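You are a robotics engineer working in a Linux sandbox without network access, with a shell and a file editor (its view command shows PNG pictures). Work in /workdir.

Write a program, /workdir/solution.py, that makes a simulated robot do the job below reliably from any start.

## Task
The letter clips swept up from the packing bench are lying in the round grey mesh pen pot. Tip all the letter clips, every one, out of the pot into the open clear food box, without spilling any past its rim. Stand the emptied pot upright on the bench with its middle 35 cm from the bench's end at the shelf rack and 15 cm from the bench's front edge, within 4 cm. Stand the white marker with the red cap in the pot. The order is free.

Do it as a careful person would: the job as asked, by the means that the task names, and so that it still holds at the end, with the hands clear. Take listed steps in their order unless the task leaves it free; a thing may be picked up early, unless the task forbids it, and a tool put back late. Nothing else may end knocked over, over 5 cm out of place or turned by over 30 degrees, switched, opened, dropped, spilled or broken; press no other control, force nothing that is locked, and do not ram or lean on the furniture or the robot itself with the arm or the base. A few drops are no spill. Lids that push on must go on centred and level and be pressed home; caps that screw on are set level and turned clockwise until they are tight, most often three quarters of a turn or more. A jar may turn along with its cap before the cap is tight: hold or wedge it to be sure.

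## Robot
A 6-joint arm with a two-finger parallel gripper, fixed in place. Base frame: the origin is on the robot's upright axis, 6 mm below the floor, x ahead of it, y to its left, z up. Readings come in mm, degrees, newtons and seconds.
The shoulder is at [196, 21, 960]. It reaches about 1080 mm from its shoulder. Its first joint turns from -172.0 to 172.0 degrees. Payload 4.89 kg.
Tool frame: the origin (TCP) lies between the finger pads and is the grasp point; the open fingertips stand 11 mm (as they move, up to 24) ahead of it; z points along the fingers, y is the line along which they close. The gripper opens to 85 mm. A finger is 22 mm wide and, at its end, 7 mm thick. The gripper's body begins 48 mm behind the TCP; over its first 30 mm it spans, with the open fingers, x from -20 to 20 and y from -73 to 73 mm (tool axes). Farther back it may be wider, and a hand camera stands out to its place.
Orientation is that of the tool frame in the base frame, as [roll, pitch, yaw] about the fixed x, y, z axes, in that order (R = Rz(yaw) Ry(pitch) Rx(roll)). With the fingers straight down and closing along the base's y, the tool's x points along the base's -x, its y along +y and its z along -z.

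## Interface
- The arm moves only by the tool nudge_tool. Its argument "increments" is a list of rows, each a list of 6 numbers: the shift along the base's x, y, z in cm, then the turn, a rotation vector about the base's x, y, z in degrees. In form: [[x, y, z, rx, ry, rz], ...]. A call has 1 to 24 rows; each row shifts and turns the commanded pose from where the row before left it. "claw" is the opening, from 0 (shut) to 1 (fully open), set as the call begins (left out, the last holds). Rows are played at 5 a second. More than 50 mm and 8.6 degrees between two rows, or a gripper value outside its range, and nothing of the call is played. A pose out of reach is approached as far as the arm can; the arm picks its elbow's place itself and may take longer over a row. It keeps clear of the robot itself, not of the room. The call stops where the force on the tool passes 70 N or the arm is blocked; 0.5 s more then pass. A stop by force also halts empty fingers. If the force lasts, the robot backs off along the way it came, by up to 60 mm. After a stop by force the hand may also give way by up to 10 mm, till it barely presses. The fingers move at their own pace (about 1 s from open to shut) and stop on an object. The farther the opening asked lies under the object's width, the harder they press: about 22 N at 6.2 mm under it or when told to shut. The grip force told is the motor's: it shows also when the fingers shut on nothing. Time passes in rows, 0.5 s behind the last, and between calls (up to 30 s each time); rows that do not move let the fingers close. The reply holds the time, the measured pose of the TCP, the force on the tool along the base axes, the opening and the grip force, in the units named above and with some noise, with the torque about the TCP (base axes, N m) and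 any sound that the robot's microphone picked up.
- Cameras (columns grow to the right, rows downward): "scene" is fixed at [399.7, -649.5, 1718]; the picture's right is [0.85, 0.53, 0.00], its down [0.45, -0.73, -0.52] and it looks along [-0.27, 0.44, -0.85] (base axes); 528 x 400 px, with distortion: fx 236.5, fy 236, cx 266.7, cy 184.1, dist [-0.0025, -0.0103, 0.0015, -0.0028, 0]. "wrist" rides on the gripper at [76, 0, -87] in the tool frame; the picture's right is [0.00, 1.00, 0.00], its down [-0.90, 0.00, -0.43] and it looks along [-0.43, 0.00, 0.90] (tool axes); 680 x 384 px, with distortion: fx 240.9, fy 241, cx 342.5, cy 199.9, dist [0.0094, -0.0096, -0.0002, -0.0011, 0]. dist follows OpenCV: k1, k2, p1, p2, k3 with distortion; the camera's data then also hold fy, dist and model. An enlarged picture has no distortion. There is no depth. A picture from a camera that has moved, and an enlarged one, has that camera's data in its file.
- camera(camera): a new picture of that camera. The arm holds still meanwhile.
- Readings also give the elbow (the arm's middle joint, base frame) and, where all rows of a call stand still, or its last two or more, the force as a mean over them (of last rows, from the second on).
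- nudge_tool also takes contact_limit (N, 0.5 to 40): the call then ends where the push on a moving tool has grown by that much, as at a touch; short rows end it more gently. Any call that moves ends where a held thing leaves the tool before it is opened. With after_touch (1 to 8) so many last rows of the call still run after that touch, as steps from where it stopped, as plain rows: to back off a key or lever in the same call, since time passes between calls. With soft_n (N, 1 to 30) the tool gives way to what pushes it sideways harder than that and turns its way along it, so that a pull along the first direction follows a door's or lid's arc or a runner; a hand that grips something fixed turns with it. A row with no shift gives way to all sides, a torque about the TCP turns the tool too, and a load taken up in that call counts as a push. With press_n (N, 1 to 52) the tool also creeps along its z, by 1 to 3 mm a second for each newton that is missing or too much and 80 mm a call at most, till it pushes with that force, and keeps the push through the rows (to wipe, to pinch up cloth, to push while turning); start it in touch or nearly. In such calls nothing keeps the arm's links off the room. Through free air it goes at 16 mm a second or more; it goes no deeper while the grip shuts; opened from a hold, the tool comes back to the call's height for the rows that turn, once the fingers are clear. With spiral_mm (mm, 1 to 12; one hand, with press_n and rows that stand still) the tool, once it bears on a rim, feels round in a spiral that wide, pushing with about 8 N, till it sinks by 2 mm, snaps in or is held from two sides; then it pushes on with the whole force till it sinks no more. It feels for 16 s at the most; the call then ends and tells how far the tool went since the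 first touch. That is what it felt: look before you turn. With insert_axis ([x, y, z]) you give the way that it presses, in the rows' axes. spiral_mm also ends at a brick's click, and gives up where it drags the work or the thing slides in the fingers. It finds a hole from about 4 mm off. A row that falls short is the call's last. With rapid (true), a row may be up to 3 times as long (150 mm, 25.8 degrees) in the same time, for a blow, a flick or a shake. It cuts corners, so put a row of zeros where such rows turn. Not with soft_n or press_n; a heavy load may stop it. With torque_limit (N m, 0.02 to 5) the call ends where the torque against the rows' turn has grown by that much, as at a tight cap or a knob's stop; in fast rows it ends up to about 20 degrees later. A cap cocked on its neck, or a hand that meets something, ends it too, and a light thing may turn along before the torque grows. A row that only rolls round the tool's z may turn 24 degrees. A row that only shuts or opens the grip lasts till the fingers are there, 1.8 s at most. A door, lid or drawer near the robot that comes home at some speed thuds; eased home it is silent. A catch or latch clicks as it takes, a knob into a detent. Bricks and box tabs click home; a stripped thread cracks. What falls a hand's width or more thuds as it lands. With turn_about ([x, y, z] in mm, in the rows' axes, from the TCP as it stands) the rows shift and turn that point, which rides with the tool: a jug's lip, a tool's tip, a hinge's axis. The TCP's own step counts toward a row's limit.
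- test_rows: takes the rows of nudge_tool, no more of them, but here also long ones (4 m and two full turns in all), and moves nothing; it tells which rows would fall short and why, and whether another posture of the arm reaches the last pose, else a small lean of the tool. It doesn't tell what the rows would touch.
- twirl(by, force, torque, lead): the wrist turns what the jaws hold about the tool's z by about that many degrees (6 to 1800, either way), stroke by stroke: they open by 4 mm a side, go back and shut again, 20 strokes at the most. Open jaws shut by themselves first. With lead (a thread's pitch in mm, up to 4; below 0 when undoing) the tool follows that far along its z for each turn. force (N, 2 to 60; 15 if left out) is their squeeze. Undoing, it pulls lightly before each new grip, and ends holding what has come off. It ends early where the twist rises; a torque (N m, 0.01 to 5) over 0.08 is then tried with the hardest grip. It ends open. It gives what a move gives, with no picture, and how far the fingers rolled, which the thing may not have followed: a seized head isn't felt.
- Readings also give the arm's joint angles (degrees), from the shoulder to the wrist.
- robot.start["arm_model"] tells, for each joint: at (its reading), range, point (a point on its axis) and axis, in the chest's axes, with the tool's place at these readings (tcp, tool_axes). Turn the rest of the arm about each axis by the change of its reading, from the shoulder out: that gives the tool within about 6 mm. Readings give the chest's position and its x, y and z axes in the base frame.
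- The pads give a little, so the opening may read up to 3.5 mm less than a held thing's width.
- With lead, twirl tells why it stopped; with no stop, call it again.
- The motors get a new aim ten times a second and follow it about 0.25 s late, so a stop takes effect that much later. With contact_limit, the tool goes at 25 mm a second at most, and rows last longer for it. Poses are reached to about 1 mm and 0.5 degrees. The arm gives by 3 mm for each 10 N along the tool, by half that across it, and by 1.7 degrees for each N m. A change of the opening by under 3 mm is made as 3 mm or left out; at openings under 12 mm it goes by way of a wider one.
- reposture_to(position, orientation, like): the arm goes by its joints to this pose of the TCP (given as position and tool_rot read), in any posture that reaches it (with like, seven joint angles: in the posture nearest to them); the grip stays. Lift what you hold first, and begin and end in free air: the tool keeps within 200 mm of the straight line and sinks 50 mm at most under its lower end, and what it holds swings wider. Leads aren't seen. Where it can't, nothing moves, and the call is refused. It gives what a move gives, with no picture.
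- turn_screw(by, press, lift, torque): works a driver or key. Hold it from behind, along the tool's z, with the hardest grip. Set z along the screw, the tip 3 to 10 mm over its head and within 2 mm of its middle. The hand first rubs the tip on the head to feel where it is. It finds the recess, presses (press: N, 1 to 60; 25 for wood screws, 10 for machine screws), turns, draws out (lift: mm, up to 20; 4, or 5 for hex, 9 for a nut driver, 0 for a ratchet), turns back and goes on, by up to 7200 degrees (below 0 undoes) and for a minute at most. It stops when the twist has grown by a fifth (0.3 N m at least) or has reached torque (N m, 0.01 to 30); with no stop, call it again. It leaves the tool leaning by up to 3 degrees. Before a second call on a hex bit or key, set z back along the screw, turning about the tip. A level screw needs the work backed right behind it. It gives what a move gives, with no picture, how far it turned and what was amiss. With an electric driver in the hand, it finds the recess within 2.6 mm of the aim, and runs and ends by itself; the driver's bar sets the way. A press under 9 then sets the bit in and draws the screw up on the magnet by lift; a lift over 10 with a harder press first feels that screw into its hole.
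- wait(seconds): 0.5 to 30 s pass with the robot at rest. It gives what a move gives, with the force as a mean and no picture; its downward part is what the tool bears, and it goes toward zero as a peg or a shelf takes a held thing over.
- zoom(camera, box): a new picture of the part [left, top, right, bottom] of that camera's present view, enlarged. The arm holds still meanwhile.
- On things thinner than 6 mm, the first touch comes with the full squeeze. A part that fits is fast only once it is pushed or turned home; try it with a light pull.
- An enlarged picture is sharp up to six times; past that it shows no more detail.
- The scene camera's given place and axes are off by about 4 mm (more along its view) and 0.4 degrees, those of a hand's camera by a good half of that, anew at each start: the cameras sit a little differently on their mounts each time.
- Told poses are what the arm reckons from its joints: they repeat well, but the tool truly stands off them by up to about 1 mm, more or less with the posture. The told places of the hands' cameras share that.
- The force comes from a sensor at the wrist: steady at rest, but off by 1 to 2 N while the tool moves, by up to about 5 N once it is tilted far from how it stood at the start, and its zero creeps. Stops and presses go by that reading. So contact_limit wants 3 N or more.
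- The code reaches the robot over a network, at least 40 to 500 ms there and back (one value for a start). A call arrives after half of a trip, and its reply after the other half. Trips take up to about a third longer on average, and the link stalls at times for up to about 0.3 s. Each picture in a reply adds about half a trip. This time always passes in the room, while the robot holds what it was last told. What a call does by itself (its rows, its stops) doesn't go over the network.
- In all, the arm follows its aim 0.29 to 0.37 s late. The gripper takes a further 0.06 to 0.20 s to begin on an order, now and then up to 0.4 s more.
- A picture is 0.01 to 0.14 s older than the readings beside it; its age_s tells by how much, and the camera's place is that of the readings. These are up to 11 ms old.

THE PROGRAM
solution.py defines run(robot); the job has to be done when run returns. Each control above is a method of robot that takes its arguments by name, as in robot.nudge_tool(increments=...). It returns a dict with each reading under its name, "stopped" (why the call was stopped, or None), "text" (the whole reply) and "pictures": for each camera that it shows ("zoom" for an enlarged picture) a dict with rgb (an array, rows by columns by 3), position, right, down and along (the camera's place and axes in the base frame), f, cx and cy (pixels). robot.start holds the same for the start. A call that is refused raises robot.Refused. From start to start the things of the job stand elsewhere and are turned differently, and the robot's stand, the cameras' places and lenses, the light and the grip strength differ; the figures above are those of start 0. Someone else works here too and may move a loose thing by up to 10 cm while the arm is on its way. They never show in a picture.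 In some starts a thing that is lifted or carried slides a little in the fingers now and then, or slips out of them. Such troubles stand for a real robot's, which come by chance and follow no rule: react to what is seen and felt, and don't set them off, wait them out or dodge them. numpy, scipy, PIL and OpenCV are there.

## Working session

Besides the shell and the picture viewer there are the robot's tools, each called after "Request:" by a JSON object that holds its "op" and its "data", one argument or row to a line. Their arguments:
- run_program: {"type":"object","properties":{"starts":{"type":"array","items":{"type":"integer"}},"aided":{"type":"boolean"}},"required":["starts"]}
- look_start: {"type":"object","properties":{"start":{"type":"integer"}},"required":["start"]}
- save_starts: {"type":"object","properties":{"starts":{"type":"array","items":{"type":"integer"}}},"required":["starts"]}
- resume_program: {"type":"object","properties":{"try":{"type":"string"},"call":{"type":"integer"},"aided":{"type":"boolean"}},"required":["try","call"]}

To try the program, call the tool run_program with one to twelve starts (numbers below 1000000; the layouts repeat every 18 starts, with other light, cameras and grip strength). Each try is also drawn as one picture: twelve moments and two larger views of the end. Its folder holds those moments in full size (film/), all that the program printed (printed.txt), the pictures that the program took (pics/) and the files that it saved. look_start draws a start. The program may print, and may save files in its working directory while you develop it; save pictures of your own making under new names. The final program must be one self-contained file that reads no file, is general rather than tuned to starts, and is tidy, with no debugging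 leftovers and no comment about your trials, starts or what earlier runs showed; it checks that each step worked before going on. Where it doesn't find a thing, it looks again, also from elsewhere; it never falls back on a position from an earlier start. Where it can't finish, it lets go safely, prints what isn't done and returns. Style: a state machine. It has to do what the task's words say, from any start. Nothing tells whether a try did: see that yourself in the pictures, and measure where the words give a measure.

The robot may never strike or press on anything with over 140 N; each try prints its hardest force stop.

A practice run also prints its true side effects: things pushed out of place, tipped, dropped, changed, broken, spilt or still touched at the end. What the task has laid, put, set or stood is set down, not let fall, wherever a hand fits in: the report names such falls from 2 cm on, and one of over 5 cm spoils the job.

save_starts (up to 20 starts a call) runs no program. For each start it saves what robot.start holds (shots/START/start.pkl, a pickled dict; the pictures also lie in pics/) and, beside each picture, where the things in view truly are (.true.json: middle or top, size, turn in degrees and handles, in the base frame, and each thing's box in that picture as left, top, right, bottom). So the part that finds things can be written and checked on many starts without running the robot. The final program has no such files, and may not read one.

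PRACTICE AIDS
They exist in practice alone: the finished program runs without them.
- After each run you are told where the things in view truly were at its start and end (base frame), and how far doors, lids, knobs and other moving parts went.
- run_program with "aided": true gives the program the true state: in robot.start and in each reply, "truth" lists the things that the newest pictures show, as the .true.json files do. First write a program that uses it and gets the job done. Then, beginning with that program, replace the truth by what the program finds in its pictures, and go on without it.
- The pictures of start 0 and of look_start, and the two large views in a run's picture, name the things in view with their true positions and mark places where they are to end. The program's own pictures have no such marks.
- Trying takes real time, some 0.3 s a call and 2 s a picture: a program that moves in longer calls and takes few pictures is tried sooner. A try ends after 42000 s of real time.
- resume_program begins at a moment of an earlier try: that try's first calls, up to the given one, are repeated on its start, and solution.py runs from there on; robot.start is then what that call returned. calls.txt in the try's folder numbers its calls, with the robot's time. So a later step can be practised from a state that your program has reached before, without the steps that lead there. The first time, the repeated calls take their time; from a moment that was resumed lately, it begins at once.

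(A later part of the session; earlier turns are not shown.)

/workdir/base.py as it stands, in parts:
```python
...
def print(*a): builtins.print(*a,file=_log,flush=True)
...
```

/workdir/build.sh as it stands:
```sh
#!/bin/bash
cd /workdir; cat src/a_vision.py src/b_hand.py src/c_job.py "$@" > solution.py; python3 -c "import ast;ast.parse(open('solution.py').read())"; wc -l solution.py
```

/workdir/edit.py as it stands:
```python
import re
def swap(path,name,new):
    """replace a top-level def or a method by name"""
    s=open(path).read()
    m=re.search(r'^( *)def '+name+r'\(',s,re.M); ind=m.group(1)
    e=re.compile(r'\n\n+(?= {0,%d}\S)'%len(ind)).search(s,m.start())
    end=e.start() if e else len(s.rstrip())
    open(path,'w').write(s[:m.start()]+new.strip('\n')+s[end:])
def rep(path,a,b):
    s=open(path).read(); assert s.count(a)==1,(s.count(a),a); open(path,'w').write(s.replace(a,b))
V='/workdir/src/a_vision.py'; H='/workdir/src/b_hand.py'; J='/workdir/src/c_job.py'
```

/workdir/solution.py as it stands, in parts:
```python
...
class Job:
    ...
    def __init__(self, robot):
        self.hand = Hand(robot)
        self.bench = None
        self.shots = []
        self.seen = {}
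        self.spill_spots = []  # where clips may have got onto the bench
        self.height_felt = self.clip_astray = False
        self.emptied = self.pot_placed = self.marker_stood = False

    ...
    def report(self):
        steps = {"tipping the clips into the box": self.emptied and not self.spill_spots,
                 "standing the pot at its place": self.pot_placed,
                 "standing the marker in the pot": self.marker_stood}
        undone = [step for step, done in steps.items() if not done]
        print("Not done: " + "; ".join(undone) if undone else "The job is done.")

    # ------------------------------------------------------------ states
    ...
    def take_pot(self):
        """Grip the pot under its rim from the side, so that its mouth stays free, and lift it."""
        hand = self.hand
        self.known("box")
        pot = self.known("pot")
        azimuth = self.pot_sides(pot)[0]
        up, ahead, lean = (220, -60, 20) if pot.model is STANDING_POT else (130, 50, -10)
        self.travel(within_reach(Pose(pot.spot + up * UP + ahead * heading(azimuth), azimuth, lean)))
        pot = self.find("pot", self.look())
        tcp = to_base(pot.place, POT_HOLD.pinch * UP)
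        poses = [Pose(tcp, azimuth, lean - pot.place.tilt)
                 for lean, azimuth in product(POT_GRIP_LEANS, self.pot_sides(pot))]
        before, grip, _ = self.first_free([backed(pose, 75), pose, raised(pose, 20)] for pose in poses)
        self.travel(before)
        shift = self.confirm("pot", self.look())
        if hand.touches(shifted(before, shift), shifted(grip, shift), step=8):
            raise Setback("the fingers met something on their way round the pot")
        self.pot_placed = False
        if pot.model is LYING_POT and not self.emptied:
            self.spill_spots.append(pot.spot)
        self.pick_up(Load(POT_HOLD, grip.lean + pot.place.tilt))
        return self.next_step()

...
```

Request:
{"op": "run_program", "data": {
  "starts": [51,52,53,54,55,56,57,58,59,60,61,62]
}}

```text
start 51: the program ran to its end; ended at 156 s after 70 calls; force stops 0; side effects: none; picture: runs/031_start51/film.png
truly, at the start (base frame, mm): pen pot middle [656.0, -497.0, 959.0], turned 83.0 degrees; food box middle [566.0, -111.0, 940.0], turned -152.0 degrees; letter clip middle [654.0, -497.0, 920.0], turned 83.0 degrees; letter clip middle [654.0, -497.0, 932.0], turned 83.0 degrees; letter clip middle [654.0, -497.0, 945.0], turned 83.0 degrees; packing bench top [872.0, -366.0, 910.0], turned -90.0 degrees; marker pen middle [844.0, -85.0, 919.0], turned 0.0 degrees
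truly, at the end (base frame, mm): pen pot middle [615.0, 86.0, 959.0], turned 56.0 degrees; food box middle [564.0, -108.0, 940.0], turned -152.0 degrees; letter clip middle [599.0, -108.0, 929.0], turned -71.0 degrees; letter clip middle [571.0, -100.0, 921.0], turned -48.0 degrees; letter clip middle [532.0, -137.0, 936.0], turned -77.0 degrees; packing bench top [872.0, -366.0, 910.0], turned -90.0 degrees; marker pen middle [612.0, 89.0, 973.0], turned 69.0 degrees; marker cap middle [612.0, 90.0, 1025.0], turned 69.0 degrees; clip tail middle [597.0, -111.0, 934.0], turned to -0.0 degrees (shut 0.0, open 22.0); clip tail middle [574.0, -98.0, 916.0], turned to -0.0 degrees (shut 0.0, open 22.0); clip tail middle [537.0, -136.0, 940.0], turned to -0.0 degrees (shut 0.0, open 22.0); cleaning cloth middle [856.0, 234.0, 922.0], its own corners [[778.0, 302.0, 913.0], [774.0, 288.0, 919.0], [767.0, 289.0, 924.0], [786.0, 302.0, 931.0]], 28% lying open; top drawer middle [711.0, 75.0, 780.0], slid to 0.0 (shut 0.0, open 475.0)
truly, parts that move: clip tail turns from 0 (shut) to 22 (open) degrees: -0 at the start, -0 to -0 on the way, -0 at the end; top drawer slides from 0 (shut) to 475 (open) mm: 0 at the start, 0 to 0 on the way, 0 at the end; second drawer slides from 0 (shut) to 475 (open) mm: 0 at the start, 0 to 0 on the way, 0 at the end; kitchen scale tare button slides from 0 (shut) to 2 (open) mm: -0 at the start, -0 to -0 on the way, -0 at the end; clip tail turns from 0 (shut) to 22 (open) degrees: -0 at the start, -0 to -0 on the way, -0 at the end; clip tail turns from 0 (shut) to 22 (open) degrees: -0 at the start, -0 to -0 on the way, -0 at the end; clip tail turns from 0 (shut) to 22 (open) degrees: -0 at the start, -0 to -0 on the way, -0 at the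 end
The job is done.

start 52: the program ran to its end; ended at 186 s after 70 calls; force stops 0; side effects: none; picture: runs/031_start52/film.png
truly, at the start (base frame, mm): pen pot middle [612.0, -334.0, 960.0], turned 4.0 degrees; food box middle [692.0, -25.0, 942.0], turned 64.0 degrees; letter clip middle [612.0, -332.0, 921.0], turned 4.0 degrees; letter clip middle [612.0, -332.0, 934.0], turned 4.0 degrees; letter clip middle [612.0, -332.0, 947.0], turned 4.0 degrees; packing bench top [841.0, -339.0, 911.0], turned -95.0 degrees; marker pen middle [834.0, -57.0, 920.0], turned -5.0 degrees
truly, at the end (base frame, mm): pen pot middle [618.0, 131.0, 960.0], turned -25.0 degrees; food box middle [692.0, -26.0, 942.0], turned 64.0 degrees; letter clip middle [701.0, 5.0, 922.0], turned 104.0 degrees; letter clip middle [698.0, -42.0, 921.0], turned -14.0 degrees; letter clip middle [675.0, -69.0, 930.0], turned 71.0 degrees; packing bench top [841.0, -339.0, 911.0], turned -95.0 degrees; marker pen middle [616.0, 131.0, 975.0], turned 74.0 degrees; marker cap middle [617.0, 133.0, 1027.0], turned 74.0 degrees; clip tail middle [697.0, 4.0, 917.0], turned to -0.0 degrees (shut 0.0, open 22.0); clip tail middle [697.0, -46.0, 926.0], turned to -0.0 degrees (shut 0.0, open 22.0); clip tail middle [672.0, -64.0, 925.0], turned to -0.0 degrees (shut 0.0, open 22.0); cleaning cloth middle [869.0, 260.0, 924.0], its own corners [[796.0, 333.0, 914.0], [792.0, 320.0, 920.0], [785.0, 322.0, 926.0], [805.0, 333.0, 932.0]], 28% lying open; top drawer middle [714.0, 112.0, 781.0], slid to 0.0 (shut 0.0, open 475.0)
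truly, parts that move: clip tail turns from 0 (shut) to 22 (open) degrees: -0 at the start, -0 to -0 on the way, -0 at the end; top drawer slides from 0 (shut) to 475 (open) mm: 0 at the start, 0 to 0 on the way, 0 at the end; second drawer slides from 0 (shut) to 475 (open) mm: 0 at the start, 0 to 0 on the way, 0 at the end; kitchen scale tare button slides from 0 (shut) to 2 (open) mm: -0 at the start, -0 to -0 on the way, -0 at the end; clip tail turns from 0 (shut) to 22 (open) degrees: -0 at the start, -0 to -0 on the way, -0 at the end; clip tail turns from 0 (shut) to 22 (open) degrees: -0 at the start, -0 to -0 on the way, -0 at the end; clip tail turns from 0 (shut) to 22 (open) degrees: -0 at the start, -0 to -0 on the way, -0 at the end; spray bottle trigger turns from 0 (shut) to 20 (open) degrees: -0 at the start, -0 to -0 on the way, -0 at the end
The job is done.

start 53: the program ran to its end; ended at 162 s after 70 calls; force stops 0; side effects: none; picture: runs/031_start53/film.png
truly, at the start (base frame, mm): pen pot middle [565.0, -412.0, 960.0], turned 0.0 degrees; food box middle [526.0, -163.0, 941.0], turned 179.0 degrees; letter clip middle [565.0, -410.0, 921.0], turned 0.0 degrees; letter clip middle [565.0, -410.0, 933.0], turned 0.0 degrees; letter clip middle [565.0, -410.0, 946.0], turned 0.0 degrees; packing bench top [846.0, -447.0, 911.0], turned -96.0 degrees; marker pen middle [847.0, -165.0, 920.0], turned -6.0 degrees
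truly, at the end (base frame, mm): pen pot middle [639.0, 28.0, 960.0], turned 52.0 degrees; food box middle [525.0, -166.0, 941.0], turned 178.0 degrees; letter clip middle [496.0, -155.0, 937.0], turned -137.0 degrees; letter clip middle [540.0, -162.0, 935.0], turned -23.0 degrees; letter clip middle [528.0, -163.0, 922.0], turned -60.0 degrees; packing bench top [846.0, -447.0, 911.0], turned -96.0 degrees; marker pen middle [637.0, 30.0, 974.0], turned 63.0 degrees; marker cap middle [637.0, 31.0, 1026.0], turned 63.0 degrees; clip tail middle [541.0, -158.0, 929.0], turned to -0.0 degrees (shut 0.0, open 22.0); clip tail middle [492.0, -151.0, 933.0], turned to -0.0 degrees (shut 0.0, open 22.0); cleaning cloth middle [892.0, 151.0, 923.0], its own corners [[821.0, 227.0, 914.0], [816.0, 213.0, 920.0], [809.0, 216.0, 925.0], [830.0, 227.0, 932.0]], 28% lying open; top drawer middle [732.0, 8.0, 781.0], slid to 0.0 (shut 0.0, open 475.0)
truly, parts that move: clip tail turns from 0 (shut) to 22 (open) degrees: -0 at the start, -0 to -0 on the way, -0 at the end; kitchen scale tare button slides from 0 (shut) to 2 (open) mm: -0 at the start, -0 to -0 on the way, -0 at the end; top drawer slides from 0 (shut) to 475 (open) mm: 0 at the start, 0 to 0 on the way, 0 at the end; second drawer slides from 0 (shut) to 475 (open) mm: 0 at the start, 0 to 0 on the way, 0 at the end; clip tail turns from 0 (shut) to 22 (open) degrees: -0 at the start, -0 to -0 on the way, -0 at the end; clip tail turns from 0 (shut) to 22 (open) degrees: -0 at the start, -0 to -0 on the way, -0 at the end; clip tail turns from 0 (shut) to 22 (open) degrees: -0 at the start, -0 to -0 on the way, -0 at the end
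The job is done.

start 54: the program ran to its end; ended at 152 s after 70 calls; force stops 0; side effects: none; picture: runs/031_start54/film.png
truly, at the start (base frame, mm): pen pot middle [529.0, -483.0, 967.0], turned 94.0 degrees; food box middle [630.0, -1.0, 949.0], turned -27.0 degrees; letter clip middle [527.0, -483.0, 928.0], turned 94.0 degrees; letter clip middle [527.0, -483.0, 941.0], turned 94.0 degrees; letter clip middle [527.0, -483.0, 954.0], turned 94.0 degrees; packing bench top [845.0, -325.0, 918.0], turned -93.0 degrees; marker pen middle [828.0, -43.0, 927.0], turned -3.0 degrees
truly, at the end (base frame, mm): pen pot middle [608.0, 137.0, 967.0], turned 152.0 degrees; food box middle [629.0, 0.0, 949.0], turned -26.0 degrees; letter clip middle [600.0, -4.0, 938.0], turned -115.0 degrees; letter clip middle [646.0, -18.0, 930.0], turned -81.0 degrees; letter clip middle [592.0, 19.0, 928.0], turned -99.0 degrees; packing bench top [845.0, -325.0, 918.0], turned -93.0 degrees; marker pen middle [603.0, 140.0, 982.0], turned 69.0 degrees; marker cap middle [603.0, 141.0, 1034.0], turned 69.0 degrees; clip tail middle [588.0, 20.0, 934.0], turned to -0.0 degrees (shut 0.0, open 22.0); clip tail middle [596.0, -5.0, 943.0], turned to -0.0 degrees (shut 0.0, open 22.0); clip tail middle [650.0, -17.0, 924.0], turned to -0.0 degrees (shut 0.0, open 22.0); cleaning cloth middle [852.0, 275.0, 931.0], its own corners [[777.0, 346.0, 921.0], [773.0, 332.0, 927.0], [765.0, 334.0, 933.0], [786.0, 346.0, 939.0]], 28% lying open; top drawer middle [702.0, 122.0, 788.0], slid to 0.0 (shut 0.0, open 475.0)
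truly, parts that move: clip tail turns from 0 (shut) to 22 (open) degrees: -0 at the start, -0 to -0 on the way, -0 at the end; kitchen scale tare button slides from 0 (shut) to 2 (open) mm: -0 at the start, -0 to -0 on the way, -0 at the end; second drawer slides from 0 (shut) to 475 (open) mm: 0 at the start, 0 to 0 on the way, 0 at the end; clip tail turns from 0 (shut) to 22 (open) degrees: -0 at the start, -0 to -0 on the way, -0 at the end; clip tail turns from 0 (shut) to 22 (open) degrees: -0 at the start, -0 to -0 on the way, -0 at the end; clip tail turns from 0 (shut) to 22 (open) degrees: -0 at the start, -0 to -0 on the way, -0 at the end; top drawer slides from 0 (shut) to 475 (open) mm: 0 at the start, 0 to 0 on the way, 0 at the end
The job is done.

start 55: the program ran to its end; ended at 156 s after 69 calls; force stops 0; side effects: none; picture: runs/031_start55/film.png
truly, at the start (base frame, mm): pen pot middle [694.0, -364.0, 957.0], turned 90.0 degrees; food box middle [699.0, -177.0, 938.0], turned -64.0 degrees; letter clip middle [692.0, -364.0, 918.0], turned 90.0 degrees; letter clip middle [692.0, -364.0, 930.0], turned 90.0 degrees; letter clip middle [692.0, -364.0, 943.0], turned 90.0 degrees; packing bench top [906.0, -334.0, 908.0], turned -92.0 degrees; marker pen middle [884.0, -53.0, 917.0], turned -2.0 degrees
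truly, at the end (base frame, mm): pen pot middle [657.0, 122.0, 957.0], turned 128.0 degrees; food box middle [699.0, -177.0, 938.0], turned -64.0 degrees; letter clip middle [711.0, -176.0, 929.0], turned -129.0 degrees; letter clip middle [683.0, -164.0, 927.0], turned -134.0 degrees; letter clip middle [675.0, -137.0, 918.0], turned 139.0 degrees; packing bench top [906.0, -334.0, 908.0], turned -92.0 degrees; marker pen middle [658.0, 122.0, 971.0], turned 68.0 degrees; marker cap middle [658.0, 123.0, 1023.0], turned 68.0 degrees; clip tail middle [678.0, -134.0, 923.0], turned to -0.0 degrees (shut 0.0, open 22.0); clip tail middle [683.0, -163.0, 933.0], turned to -0.0 degrees (shut 0.0, open 22.0); cleaning cloth middle [902.0, 266.0, 920.0], its own corners [[825.0, 336.0, 911.0], [821.0, 321.0, 917.0], [814.0, 323.0, 922.0], [834.0, 336.0, 929.0]], 28% lying open; clip tail middle [712.0, -177.0, 922.0], turned to -0.0 degrees (shut 0.0, open 22.0); top drawer middle [754.0, 110.0, 778.0], slid to 0.0 (shut 0.0, open 475.0)
truly, parts that move: clip tail turns from 0 (shut) to 22 (open) degrees: -0 at the start, -0 to -0 on the way, -0 at the end; top drawer slides from 0 (shut) to 475 (open) mm: 0 at the start, 0 to 0 on the way, 0 at the end; second drawer slides from 0 (shut) to 475 (open) mm: 0 at the start, 0 to 0 on the way, 0 at the end; kitchen scale tare button slides from 0 (shut) to 2 (open) mm: -0 at the start, -0 to -0 on the way, -0 at the end; clip tail turns from 0 (shut) to 22 (open) degrees: -0 at the start, -0 to -0 on the way, -0 at the end; clip tail turns from 0 (shut) to 22 (open) degrees: -0 at the start, -0 to -0 on the way, -0 at the end; clip tail turns from 0 (shut) to 22 (open) degrees: -0 at the start, -0 to -0 on the way, -0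 at the end
The job is done.

start 56: the program ran to its end; ended at 151 s after 69 calls; force stops 0; side effects: none; picture: runs/031_start56/film.png
truly, at the start (base frame, mm): pen pot middle [666.0, -472.0, 949.0], turned 95.0 degrees; food box middle [654.0, -95.0, 930.0], turned -14.0 degrees; letter clip middle [664.0, -472.0, 910.0], turned 95.0 degrees; letter clip middle [664.0, -472.0, 922.0], turned 95.0 degrees; letter clip middle [664.0, -472.0, 935.0], turned 95.0 degrees; packing bench top [874.0, -355.0, 900.0], turned -91.0 degrees; marker pen middle [849.0, -74.0, 909.0], turned -1.0 degrees
truly, at the end (base frame, mm): pen pot middle [623.0, 97.0, 949.0], turned 143.0 degrees; food box middle [653.0, -96.0, 930.0], turned -14.0 degrees; letter clip middle [696.0, -108.0, 911.0], turned -96.0 degrees; letter clip middle [645.0, -106.0, 911.0], turned -88.0 degrees; letter clip middle [608.0, -85.0, 910.0], turned -33.0 degrees; packing bench top [874.0, -355.0, 900.0], turned -91.0 degrees; marker pen middle [622.0, 100.0, 963.0], turned 69.0 degrees; marker cap middle [622.0, 101.0, 1015.0], turned 69.0 degrees; clip tail middle [606.0, -88.0, 915.0], turned to -0.0 degrees (shut 0.0, open 22.0); clip tail middle [649.0, -106.0, 906.0], turned to -0.0 degrees (shut 0.0, open 22.0); clip tail middle [700.0, -109.0, 906.0], turned to -0.0 degrees (shut 0.0, open 22.0); cleaning cloth middle [865.0, 244.0, 912.0], its own corners [[788.0, 313.0, 903.0], [784.0, 299.0, 909.0], [777.0, 301.0, 914.0], [797.0, 314.0, 921.0]], 28% lying open; top drawer middle [719.0, 87.0, 770.0], slid to 0.0 (shut 0.0, open 475.0)
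truly, parts that move: clip tail turns from 0 (shut) to 22 (open) degrees: -0 at the start, -0 to -0 on the way, -0 at the end; top drawer slides from 0 (shut) to 475 (open) mm: 0 at the start, 0 to 0 on the way, 0 at the end; second drawer slides from 0 (shut) to 475 (open) mm: 0 at the start, 0 to 0 on the way, 0 at the end; kitchen scale tare button slides from 0 (shut) to 2 (open) mm: -0 at the start, -0 to -0 on the way, -0 at the end; clip tail turns from 0 (shut) to 22 (open) degrees: -0 at the start, -0 to -0 on the way, -0 at the end; clip tail turns from 0 (shut) to 22 (open) degrees: -0 at the start, -0 to -0 on the way, -0 at the end; clip tail turns from 0 (shut) to 22 (open) degrees: -0 at the start, -0 to -0 on the way, -0 at the end
The job is done.

start 57: the program ran to its end; ended at 161 s after 71 calls; force stops 0; side effects: none; picture: runs/031_start57/film.png
truly, at the start (base frame, mm): pen pot middle [454.0, -351.0, 955.0], turned -179.0 degrees; food box middle [703.0, -64.0, 936.0], turned -88.0 degrees; letter clip middle [454.0, -353.0, 916.0], turned -179.0 degrees; letter clip middle [454.0, -353.0, 928.0], turned -179.0 degrees; letter clip middle [454.0, -353.0, 941.0], turned -179.0 degrees; packing bench top [818.0, -373.0, 906.0], turned -97.0 degrees; marker pen middle [822.0, -91.0, 915.0], turned -7.0 degrees; clip tail middle [454.0, -349.0, 947.0], turned to -0.0 degrees (shut 0.0, open 22.0)
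truly, at the end (base frame, mm): pen pot middle [610.0, 102.0, 955.0], turned 169.0 degrees; food box middle [703.0, -64.0, 936.0], turned -88.0 degrees; letter clip middle [711.0, -78.0, 924.0], turned 116.0 degrees; letter clip middle [710.0, -32.0, 917.0], turned -34.0 degrees; letter clip middle [694.0, -102.0, 917.0], turned -152.0 degrees; packing bench top [818.0, -373.0, 906.0], turned -97.0 degrees; marker pen middle [610.0, 103.0, 969.0], turned 68.0 degrees; marker cap middle [610.0, 104.0, 1021.0], turned 68.0 degrees; clip tail middle [713.0, -29.0, 912.0], turned to -0.0 degrees (shut 0.0, open 22.0); clip tail middle [717.0, -75.0, 927.0], turned to -0.0 degrees (shut 0.0, open 22.0); clip tail middle [696.0, -106.0, 912.0], turned to -0.0 degrees (shut 0.0, open 22.0); cleaning cloth middle [870.0, 225.0, 918.0], its own corners [[800.0, 301.0, 909.0], [795.0, 288.0, 915.0], [788.0, 290.0, 920.0], [809.0, 301.0, 927.0]], 28% lying open
truly, parts that move: clip tail turns from 0 (shut) to 22 (open) degrees: -0 at the start, -0 to -0 on the way, -0 at the end; kitchen scale tare button slides from 0 (shut) to 2 (open) mm: -0 at the start, -0 to -0 on the way, -0 at the end; top drawer slides from 0 (shut) to 475 (open) mm: 0 at the start, 0 to 0 on the way, 0 at the end; clip tail turns from 0 (shut) to 22 (open) degrees: -0 at the start, -0 to -0 on the way, -0 at the end; clip tail turns from 0 (shut) to 22 (open) degrees: -0 at the start, -0 to -0 on the way, -0 at the end; clip tail turns from 0 (shut) to 22 (open) degrees: -0 at the start, -0 to -0 on the way, -0 at the end
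The job is done.

start 58: the program ran to its end; ended at 148 s after 70 calls; force stops 0; side effects: none; picture: runs/031_start58/film.png
truly, at the start (base frame, mm): pen pot middle [586.0, -431.0, 961.0], turned -43.0 degrees; food box middle [669.0, -205.0, 942.0], turned -5.0 degrees; letter clip middle [587.0, -430.0, 922.0], turned -43.0 degrees; letter clip middle [587.0, -430.0, 934.0], turned -43.0 degrees; letter clip middle [587.0, -430.0, 947.0], turned -43.0 degrees; packing bench top [869.0, -413.0, 912.0], turned -95.0 degrees; marker pen middle [862.0, -131.0, 921.0], turned -5.0 degrees
truly, at the end (base frame, mm): pen pot middle [648.0, 54.0, 961.0], turned -4.0 degrees; food box middle [668.0, -205.0, 942.0], turned -6.0 degrees; letter clip middle [709.0, -202.0, 923.0], turned 33.0 degrees; letter clip middle [657.0, -219.0, 929.0], turned 77.0 degrees; letter clip middle [623.0, -200.0, 922.0], turned 77.0 degrees; packing bench top [869.0, -413.0, 912.0], turned -95.0 degrees; marker pen middle [645.0, 54.0, 975.0], turned 60.0 degrees; marker cap middle [645.0, 55.0, 1027.0], turned 60.0 degrees; clip tail middle [627.0, -201.0, 927.0], turned to -0.0 degrees (shut 0.0, open 22.0); clip tail middle [707.0, -198.0, 918.0], turned to -0.0 degrees (shut 0.0, open 22.0); clip tail middle [662.0, -220.0, 932.0], turned to -0.0 degrees (shut 0.0, open 22.0); cleaning cloth middle [897.0, 186.0, 924.0], its own corners [[824.0, 260.0, 915.0], [820.0, 246.0, 921.0], [812.0, 248.0, 926.0], [833.0, 260.0, 932.0]], 28% lying open; top drawer middle [742.0, 39.0, 782.0], slid to 0.0 (shut 0.0, open 475.0)
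truly, parts that move: clip tail turns from 0 (shut) to 22 (open) degrees: -0 at the start, -0 to -0 on the way, -0 at the end; top drawer slides from 0 (shut) to 475 (open) mm: 0 at the start, 0 to 0 on the way, 0 at the end; second drawer slides from 0 (shut) to 475 (open) mm: 0 at the start, 0 to 0 on the way, 0 at the end; kitchen scale tare button slides from 0 (shut) to 2 (open) mm: -0 at the start, -0 to -0 on the way, -0 at the end; clip tail turns from 0 (shut) to 22 (open) degrees: -0 at the start, -0 to -0 on the way, -0 at the end; clip tail turns from 0 (shut) to 22 (open) degrees: -0 at the start, -0 to -0 on the way, -0 at the end; clip tail turns from 0 (shut) to 22 (open) degrees: -0 at the start, -0 to -0 on the way, -0 at the end; clip tail turns from 0 (shut) to 22 (open) degrees: -0 at the start, -0 to -0 on the way, -0 at the end
The job is done.

start 59: the program ran to its end; ended at 153 s after 70 calls; force stops 0; side effects: none; picture: runs/031_start59/film.png
truly, at the start (base frame, mm): pen pot middle [550.0, -119.0, 950.0], turned 108.0 degrees; food box middle [731.0, -28.0, 932.0], turned 3.0 degrees; letter clip middle [548.0, -120.0, 911.0], turned 108.0 degrees; letter clip middle [548.0, -120.0, 924.0], turned 108.0 degrees; letter clip middle [548.0, -120.0, 937.0], turned 108.0 degrees; packing bench top [898.0, -314.0, 902.0], turned -91.0 degrees; marker pen middle [874.0, -33.0, 910.0], turned -1.0 degrees
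truly, at the end (base frame, mm): pen pot middle [648.0, 141.0, 950.0], turned 123.0 degrees; food box middle [729.0, -25.0, 932.0], turned 2.0 degrees; letter clip middle [753.0, -38.0, 919.0], turned -94.0 degrees; letter clip middle [706.0, -35.0, 920.0], turned -51.0 degrees; letter clip middle [682.0, -25.0, 911.0], turned 167.0 degrees; packing bench top [898.0, -314.0, 902.0], turned -91.0 degrees; marker pen middle [647.0, 142.0, 965.0], turned 72.0 degrees; marker cap middle [648.0, 143.0, 1017.0], turned 72.0 degrees; clip tail middle [683.0, -21.0, 917.0], turned to -0.0 degrees (shut 0.0, open 22.0); clip tail middle [705.0, -38.0, 926.0], turned to -0.0 degrees (shut 0.0, open 22.0); clip tail middle [756.0, -38.0, 913.0], turned to -0.0 degrees (shut 0.0, open 22.0); cleaning cloth middle [890.0, 286.0, 914.0], its own corners [[812.0, 355.0, 904.0], [809.0, 341.0, 910.0], [801.0, 342.0, 916.0], [821.0, 355.0, 922.0]], 28% lying open; top drawer middle [743.0, 129.0, 771.0], slid to 0.0 (shut 0.0, open 475.0)
truly, parts that move: clip tail turns from 0 (shut) to 22 (open) degrees: -0 at the start, -0 to -0 on the way, -0 at the end; top drawer slides from 0 (shut) to 475 (open) mm: 0 at the start, 0 to 0 on the way, 0 at the end; second drawer slides from 0 (shut) to 475 (open) mm: 0 at the start, 0 to 0 on the way, 0 at the end; clip tail turns from 0 (shut) to 22 (open) degrees: -0 at the start, -0 to -0 on the way, -0 at the end; clip tail turns from 0 (shut) to 22 (open) degrees: -0 at the start, -0 to -0 on the way, -0 at the end; clip tail turns from 0 (shut) to 22 (open) degrees: -0 at the start, -0 to -0 on the way, -0 at the end; kitchen scale tare button slides from 0 (shut) to 2 (open) mm: -0 at the start, -0 to -0 on the way, -0 at the end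; clip tail turns from 0 (shut) to 22 (open) degrees: -0 at the start, -0 to -0 on the way, -0 at the end
The job is done.

start 60: the program ran to its end; ended at 223 s after 103 calls; force stops 0; side effects: clip on the floor; picture: runs/031_start60/film.png
truly, at the start (base frame, mm): pen pot middle [554.0, -349.0, 954.0], turned 143.0 degrees; food box middle [696.0, -160.0, 935.0], turned 99.0 degrees; letter clip middle [553.0, -351.0, 915.0], turned 143.0 degrees; letter clip middle [553.0, -351.0, 927.0], turned 143.0 degrees; letter clip middle [553.0, -351.0, 940.0], turned 143.0 degrees; packing bench top [923.0, -386.0, 905.0], turned -93.0 degrees; marker pen middle [907.0, -104.0, 914.0], turned -3.0 degrees
truly, at the end (base frame, mm): pen pot middle [687.0, 78.0, 954.0], turned -13.0 degrees; food box middle [702.0, -157.0, 935.0], turned 98.0 degrees; letter clip middle [699.0, -198.0, 926.0], turned 118.0 degrees; letter clip middle [718.0, -189.0, 915.0], turned 27.0 degrees; packing bench top [923.0, -386.0, 905.0], turned -93.0 degrees; marker pen middle [688.0, 78.0, 968.0], turned 67.0 degrees; marker cap middle [688.0, 79.0, 1020.0], turned 67.0 degrees; clip tail middle [720.0, -192.0, 920.0], turned to -0.0 degrees (shut 0.0, open 22.0); clip tail middle [699.0, -198.0, 920.0], turned to -0.0 degrees (shut 0.0, open 22.0); cleaning cloth middle [934.0, 214.0, 917.0], its own corners [[859.0, 285.0, 908.0], [855.0, 271.0, 914.0], [848.0, 273.0, 919.0], [868.0, 285.0, 926.0]], 28% lying open; top drawer middle [783.0, 62.0, 775.0], slid to 0.0 (shut 0.0, open 475.0)
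truly, parts that move: clip tail turns from 0 (shut) to 22 (open) degrees: -0 at the start, -0 to -0 on the way, -0 at the end; top drawer slides from 0 (shut) to 475 (open) mm: 0 at the start, 0 to 0 on the way, 0 at the end; second drawer slides from 0 (shut) to 475 (open) mm: 0 at the start, 0 to 0 on the way, 0 at the end; kitchen scale tare button slides from 0 (shut) to 2 (open) mm: -0 at the start, -0 to -0 on the way, -0 at the end; clip tail turns from 0 (shut) to 22 (open) degrees: -0 at the start, -0 to -0 on the way, -0 at the end; clip tail turns from 0 (shut) to 22 (open) degrees: -0 at the start, -0 to -0 on the way, -0 at the end; clip tail turns from 0 (shut) to 22 (open) degrees: -0 at the start, -0 to -0 on the way, -0 at the end; clip tail turns from 0 (shut) to 22 (open) degrees: -0 at the start, -0 to -0 on the way, -0 at the end
Setback in take_pot: the pot slipped out of the fingers
Setback in pour: the pot slipped out of the fingers
The job is done.

start 61: the program ran to its end; ended at 170 s after 70 calls; force stops 0; side effects: none; picture: runs/031_start61/film.png
truly, at the start (base frame, mm): pen pot middle [614.0, -382.0, 963.0], turned 93.0 degrees; food box middle [707.0, -5.0, 944.0], turned 64.0 degrees; letter clip middle [612.0, -382.0, 924.0], turned 93.0 degrees; letter clip middle [612.0, -382.0, 937.0], turned 93.0 degrees; letter clip middle [612.0, -382.0, 949.0], turned 93.0 degrees; packing bench top [868.0, -299.0, 914.0], turned -89.0 degrees; marker pen middle [833.0, -19.0, 923.0], turned 1.0 degrees
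truly, at the end (base frame, mm): pen pot middle [600.0, 147.0, 963.0], turned 69.0 degrees; food box middle [706.0, -5.0, 944.0], turned 63.0 degrees; letter clip middle [737.0, 28.0, 940.0], turned -78.0 degrees; letter clip middle [702.0, 3.0, 925.0], turned -28.0 degrees; letter clip middle [691.0, -45.0, 924.0], turned -91.0 degrees; packing bench top [868.0, -299.0, 914.0], turned -89.0 degrees; marker pen middle [598.0, 148.0, 978.0], turned 74.0 degrees; marker cap middle [598.0, 149.0, 1030.0], turned 74.0 degrees; clip tail middle [743.0, 29.0, 938.0], turned to -0.0 degrees (shut 0.0, open 22.0); clip tail middle [704.0, 7.0, 920.0], turned to -0.0 degrees (shut 0.0, open 22.0); clip tail middle [687.0, -45.0, 929.0], turned to -0.0 degrees (shut 0.0, open 22.0); cleaning cloth middle [837.0, 300.0, 926.0], its own corners [[757.0, 366.0, 917.0], [754.0, 352.0, 923.0], [746.0, 353.0, 928.0], [766.0, 367.0, 935.0]], 28% lying open; top drawer middle [697.0, 138.0, 784.0], slid to 0.0 (shut 0.0, open 475.0)
truly, parts that move: clip tail turns from 0 (shut) to 22 (open) degrees: -0 at the start, -0 to -0 on the way, -0 at the end; top drawer slides from 0 (shut) to 475 (open) mm: 0 at the start, 0 to 0 on the way, 0 at the end; second drawer slides from 0 (shut) to 475 (open) mm: 0 at the start, 0 to 0 on the way, 0 at the end; kitchen scale tare button slides from 0 (shut) to 2 (open) mm: -0 at the start, -0 to -0 on the way, -0 at the end; clip tail turns from 0 (shut) to 22 (open) degrees: -0 at the start, -0 to -0 on the way, -0 at the end; clip tail turns from 0 (shut) to 22 (open) degrees: -0 at the start, -0 to -0 on the way, -0 at the end; clip tail turns from 0 (shut) to 22 (open) degrees: -0 at the start, -0 to -0 on the way, -0 at the end; clip tail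 turns from 0 (shut) to 22 (open) degrees: -0 at the start, -0 to -0 on the way, -0 at the end
The job is done.

start 62: the program ran to its end; ended at 171 s after 69 calls; force stops 0; side effects: none; picture: runs/031_start62/film.png
truly, at the start (base frame, mm): pen pot middle [624.0, -158.0, 951.0], turned -110.0 degrees; food box middle [605.0, 55.0, 932.0], turned 170.0 degrees; letter clip middle [626.0, -159.0, 911.0], turned -110.0 degrees; packing bench top [859.0, -271.0, 902.0], turned -91.0 degrees; marker pen middle [833.0, 10.0, 911.0], turned -1.0 degrees; clip tail middle [622.0, -157.0, 942.0], turned to -0.0 degrees (shut 0.0, open 22.0)
truly, at the end (base frame, mm): pen pot middle [606.0, 183.0, 951.0], turned -83.0 degrees; food box middle [604.0, 56.0, 932.0], turned 169.0 degrees; letter clip middle [567.0, 62.0, 924.0], turned 156.0 degrees; letter clip middle [623.0, 59.0, 913.0], turned 132.0 degrees; letter clip middle [571.0, 68.0, 911.0], turned 9.0 degrees; packing bench top [859.0, -271.0, 902.0], turned -91.0 degrees; marker pen middle [602.0, 185.0, 965.0], turned 76.0 degrees; marker cap middle [602.0, 186.0, 1017.0], turned 76.0 degrees; clip tail middle [569.0, 66.0, 930.0], turned to -0.0 degrees (shut 0.0, open 22.0); clip tail middle [571.0, 64.0, 917.0], turned to -0.0 degrees (shut 0.0, open 22.0); clip tail middle [620.0, 56.0, 907.0], turned to -0.0 degrees (shut 0.0, open 22.0); cleaning cloth middle [846.0, 329.0, 914.0], its own corners [[769.0, 398.0, 905.0], [765.0, 383.0, 910.0], [758.0, 385.0, 916.0], [777.0, 398.0, 922.0]], 28% lying open; top drawer middle [701.0, 171.0, 772.0], slid to 0.0 (shut 0.0, open 475.0)
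truly, parts that move: clip tail turns from 0 (shut) to 22 (open) degrees: -0 at the start, -0 to -0 on the way, -0 at the end; top drawer slides from 0 (shut) to 475 (open) mm: 0 at the start, 0 to 0 on the way, 0 at the end; second drawer slides from 0 (shut) to 475 (open) mm: 0 at the start, 0 to 0 on the way, 0 at the end; kitchen scale tare button slides from 0 (shut) to 2 (open) mm: -0 at the start, -0 to -0 on the way, -0 at the end; clip tail turns from 0 (shut) to 22 (open) degrees: -0 at the start, -0 to -0 on the way, -0 at the end; clip tail turns from 0 (shut) to 22 (open) degrees: -0 at the start, -0 to -0 on the way, -0 at the end; clip tail turns from 0 (shut) to 22 (open) degrees: -0 at the start, -0 to -0 on the way, -0 at the end; clip tail turns from 0 (shut) to 22 (open) degrees: -0 at the start, -0 to -0 on the way, -0 at the end
The job is done.
```

View /workdir/runs/031_start60/film.png

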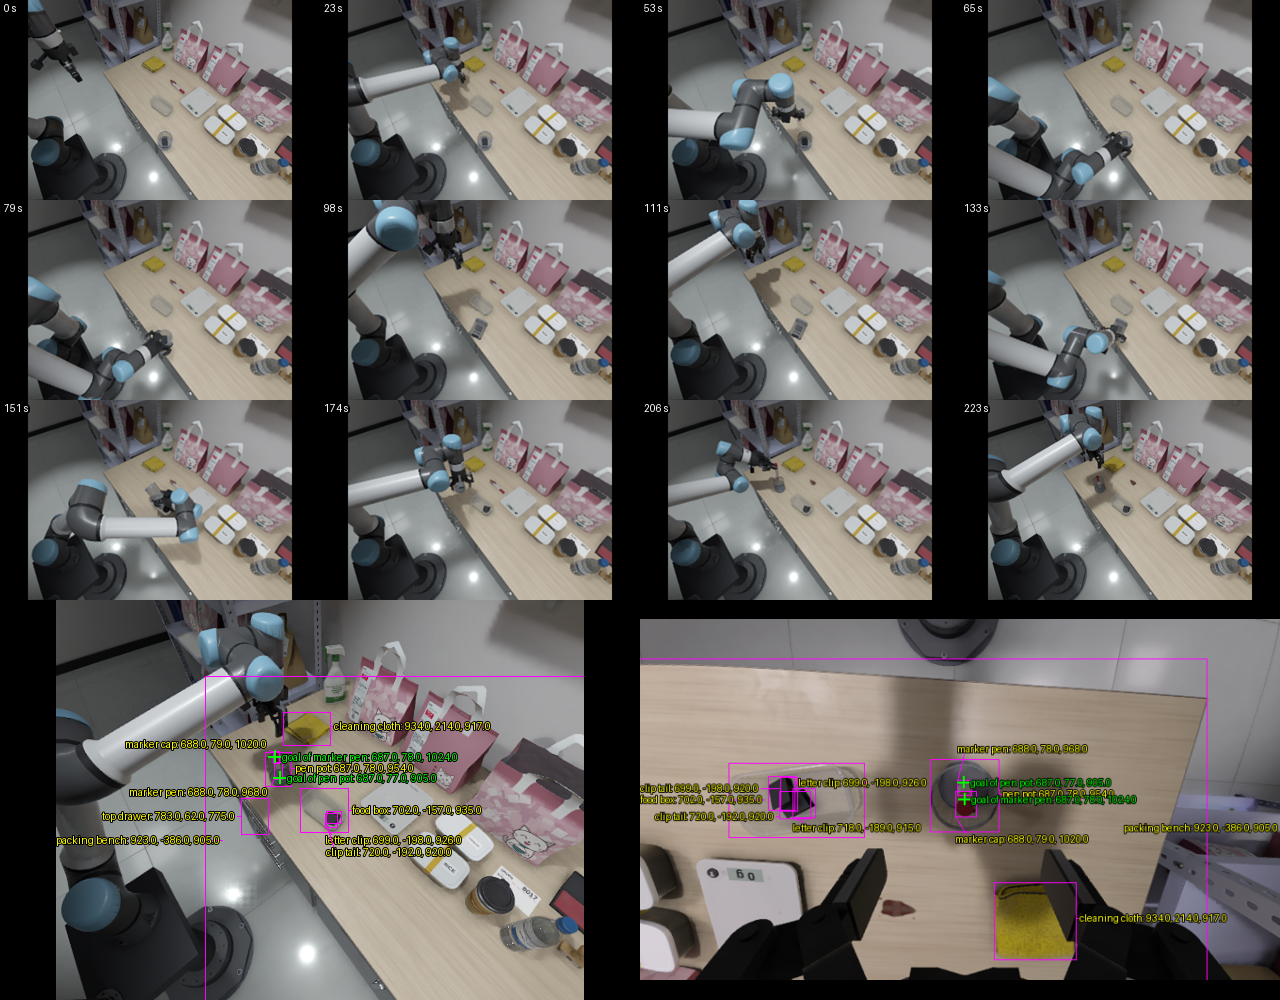

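```bash
cd /workdir && sed -n 14,60p runs/031_start60/calls.txt | tr '\n' ';'; ls runs/031_start60/pics | grep png | tr '\n' ' '
```

```text
14 53.2 s nudge_tool;15 55.9 s nudge_tool;16 56.0 s camera;17 56.1 s test_rows;18 58.9 s nudge_tool;19 59.0 s camera;20 63.0 s nudge_tool;21 65.1 s nudge_tool;22 66.3 s nudge_tool;23 67.5 s nudge_tool;24 70.1 s wait;25 72.4 s nudge_tool;26 72.5 s camera;27 72.6 s test_rows;28 75.4 s nudge_tool;29 75.5 s camera;30 79.5 s nudge_tool;31 81.6 s nudge_tool;32 82.8 s nudge_tool;33 84.1 s nudge_tool;34 84.2 s camera;35 84.8 s test_rows;36 90.3 s nudge_tool;37 92.2 s nudge_tool;38 94.8 s wait;39 97.5 s nudge_tool;40 97.6 s camera;41 105.0 s nudge_tool;42 105.0 s camera;43 111.0 s nudge_tool;44 111.0 s camera;45 117.3 s nudge_tool;46 117.3 s camera;47 124.7 s nudge_tool;48 124.8 s camera;49 125.5 s test_rows;50 128.1 s nudge_tool;51 128.1 s camera;52 132.8 s nudge_tool;53 134.9 s nudge_tool;54 136.1 s nudge_tool;55 137.8 s nudge_tool;56 137.9 s camera;57 138.4 s test_rows;58 142.2 s nudge_tool;59 142.3 s camera;60 143.0 s test_rows;000_scene.png 000_wrist.png 002_wrist.png 005_wrist.png 007_wrist.png 010_wrist.png 021_wrist.png 025_wrist.png 034_wrist.png 037_wrist.png 043_wrist.png 052_wrist.png 055_wrist.png 058_wrist.png 061_wrist.png 064_wrist.png 067_wrist.png 073_wrist.png 077_wrist.png 080_wrist.png 084_wrist.png 086_wrist.png 091_wrist.png 095_wrist.png 099_wrist.png 101_wrist.png 104_wrist.png 108_wrist.png 115_wrist.png 117_wrist.png 121_wrist.png 128_wrist.png 
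```

```bash
cd /workdir && cat > e1.py <<'E'
from edit import *
rep(J,'''        self.height_felt = self.clip_astray = False
''','''        self.height_felt = self.overturned = self.clip_astray = False
''')
rep(J,'''            self.spill_spots.append(pot.spot)
''','''            self.overturned = True
            self.spill_spots.append(pot.spot)
''')
rep(J,'''        print("Not done: " + "; ".join(undone) if undone else "The job is done.")
''','''        if undone:
            print("Not done: " + "; ".join(undone))
        if self.overturned:
            print("Not sure that every clip is in the box: the full pot fell over, and one may be lost.")
        if not (undone or self.overturned):
            print("The job is done.")
''')
E
python3 e1.py && ./build.sh && tail -5 solution.py
```

```text
1016 solution.py
        return [raised(pose, floor - hull[:, 2].min()) for pose, hull in zip(way, hulls)]


def run(robot):
    Job(robot).run()
```

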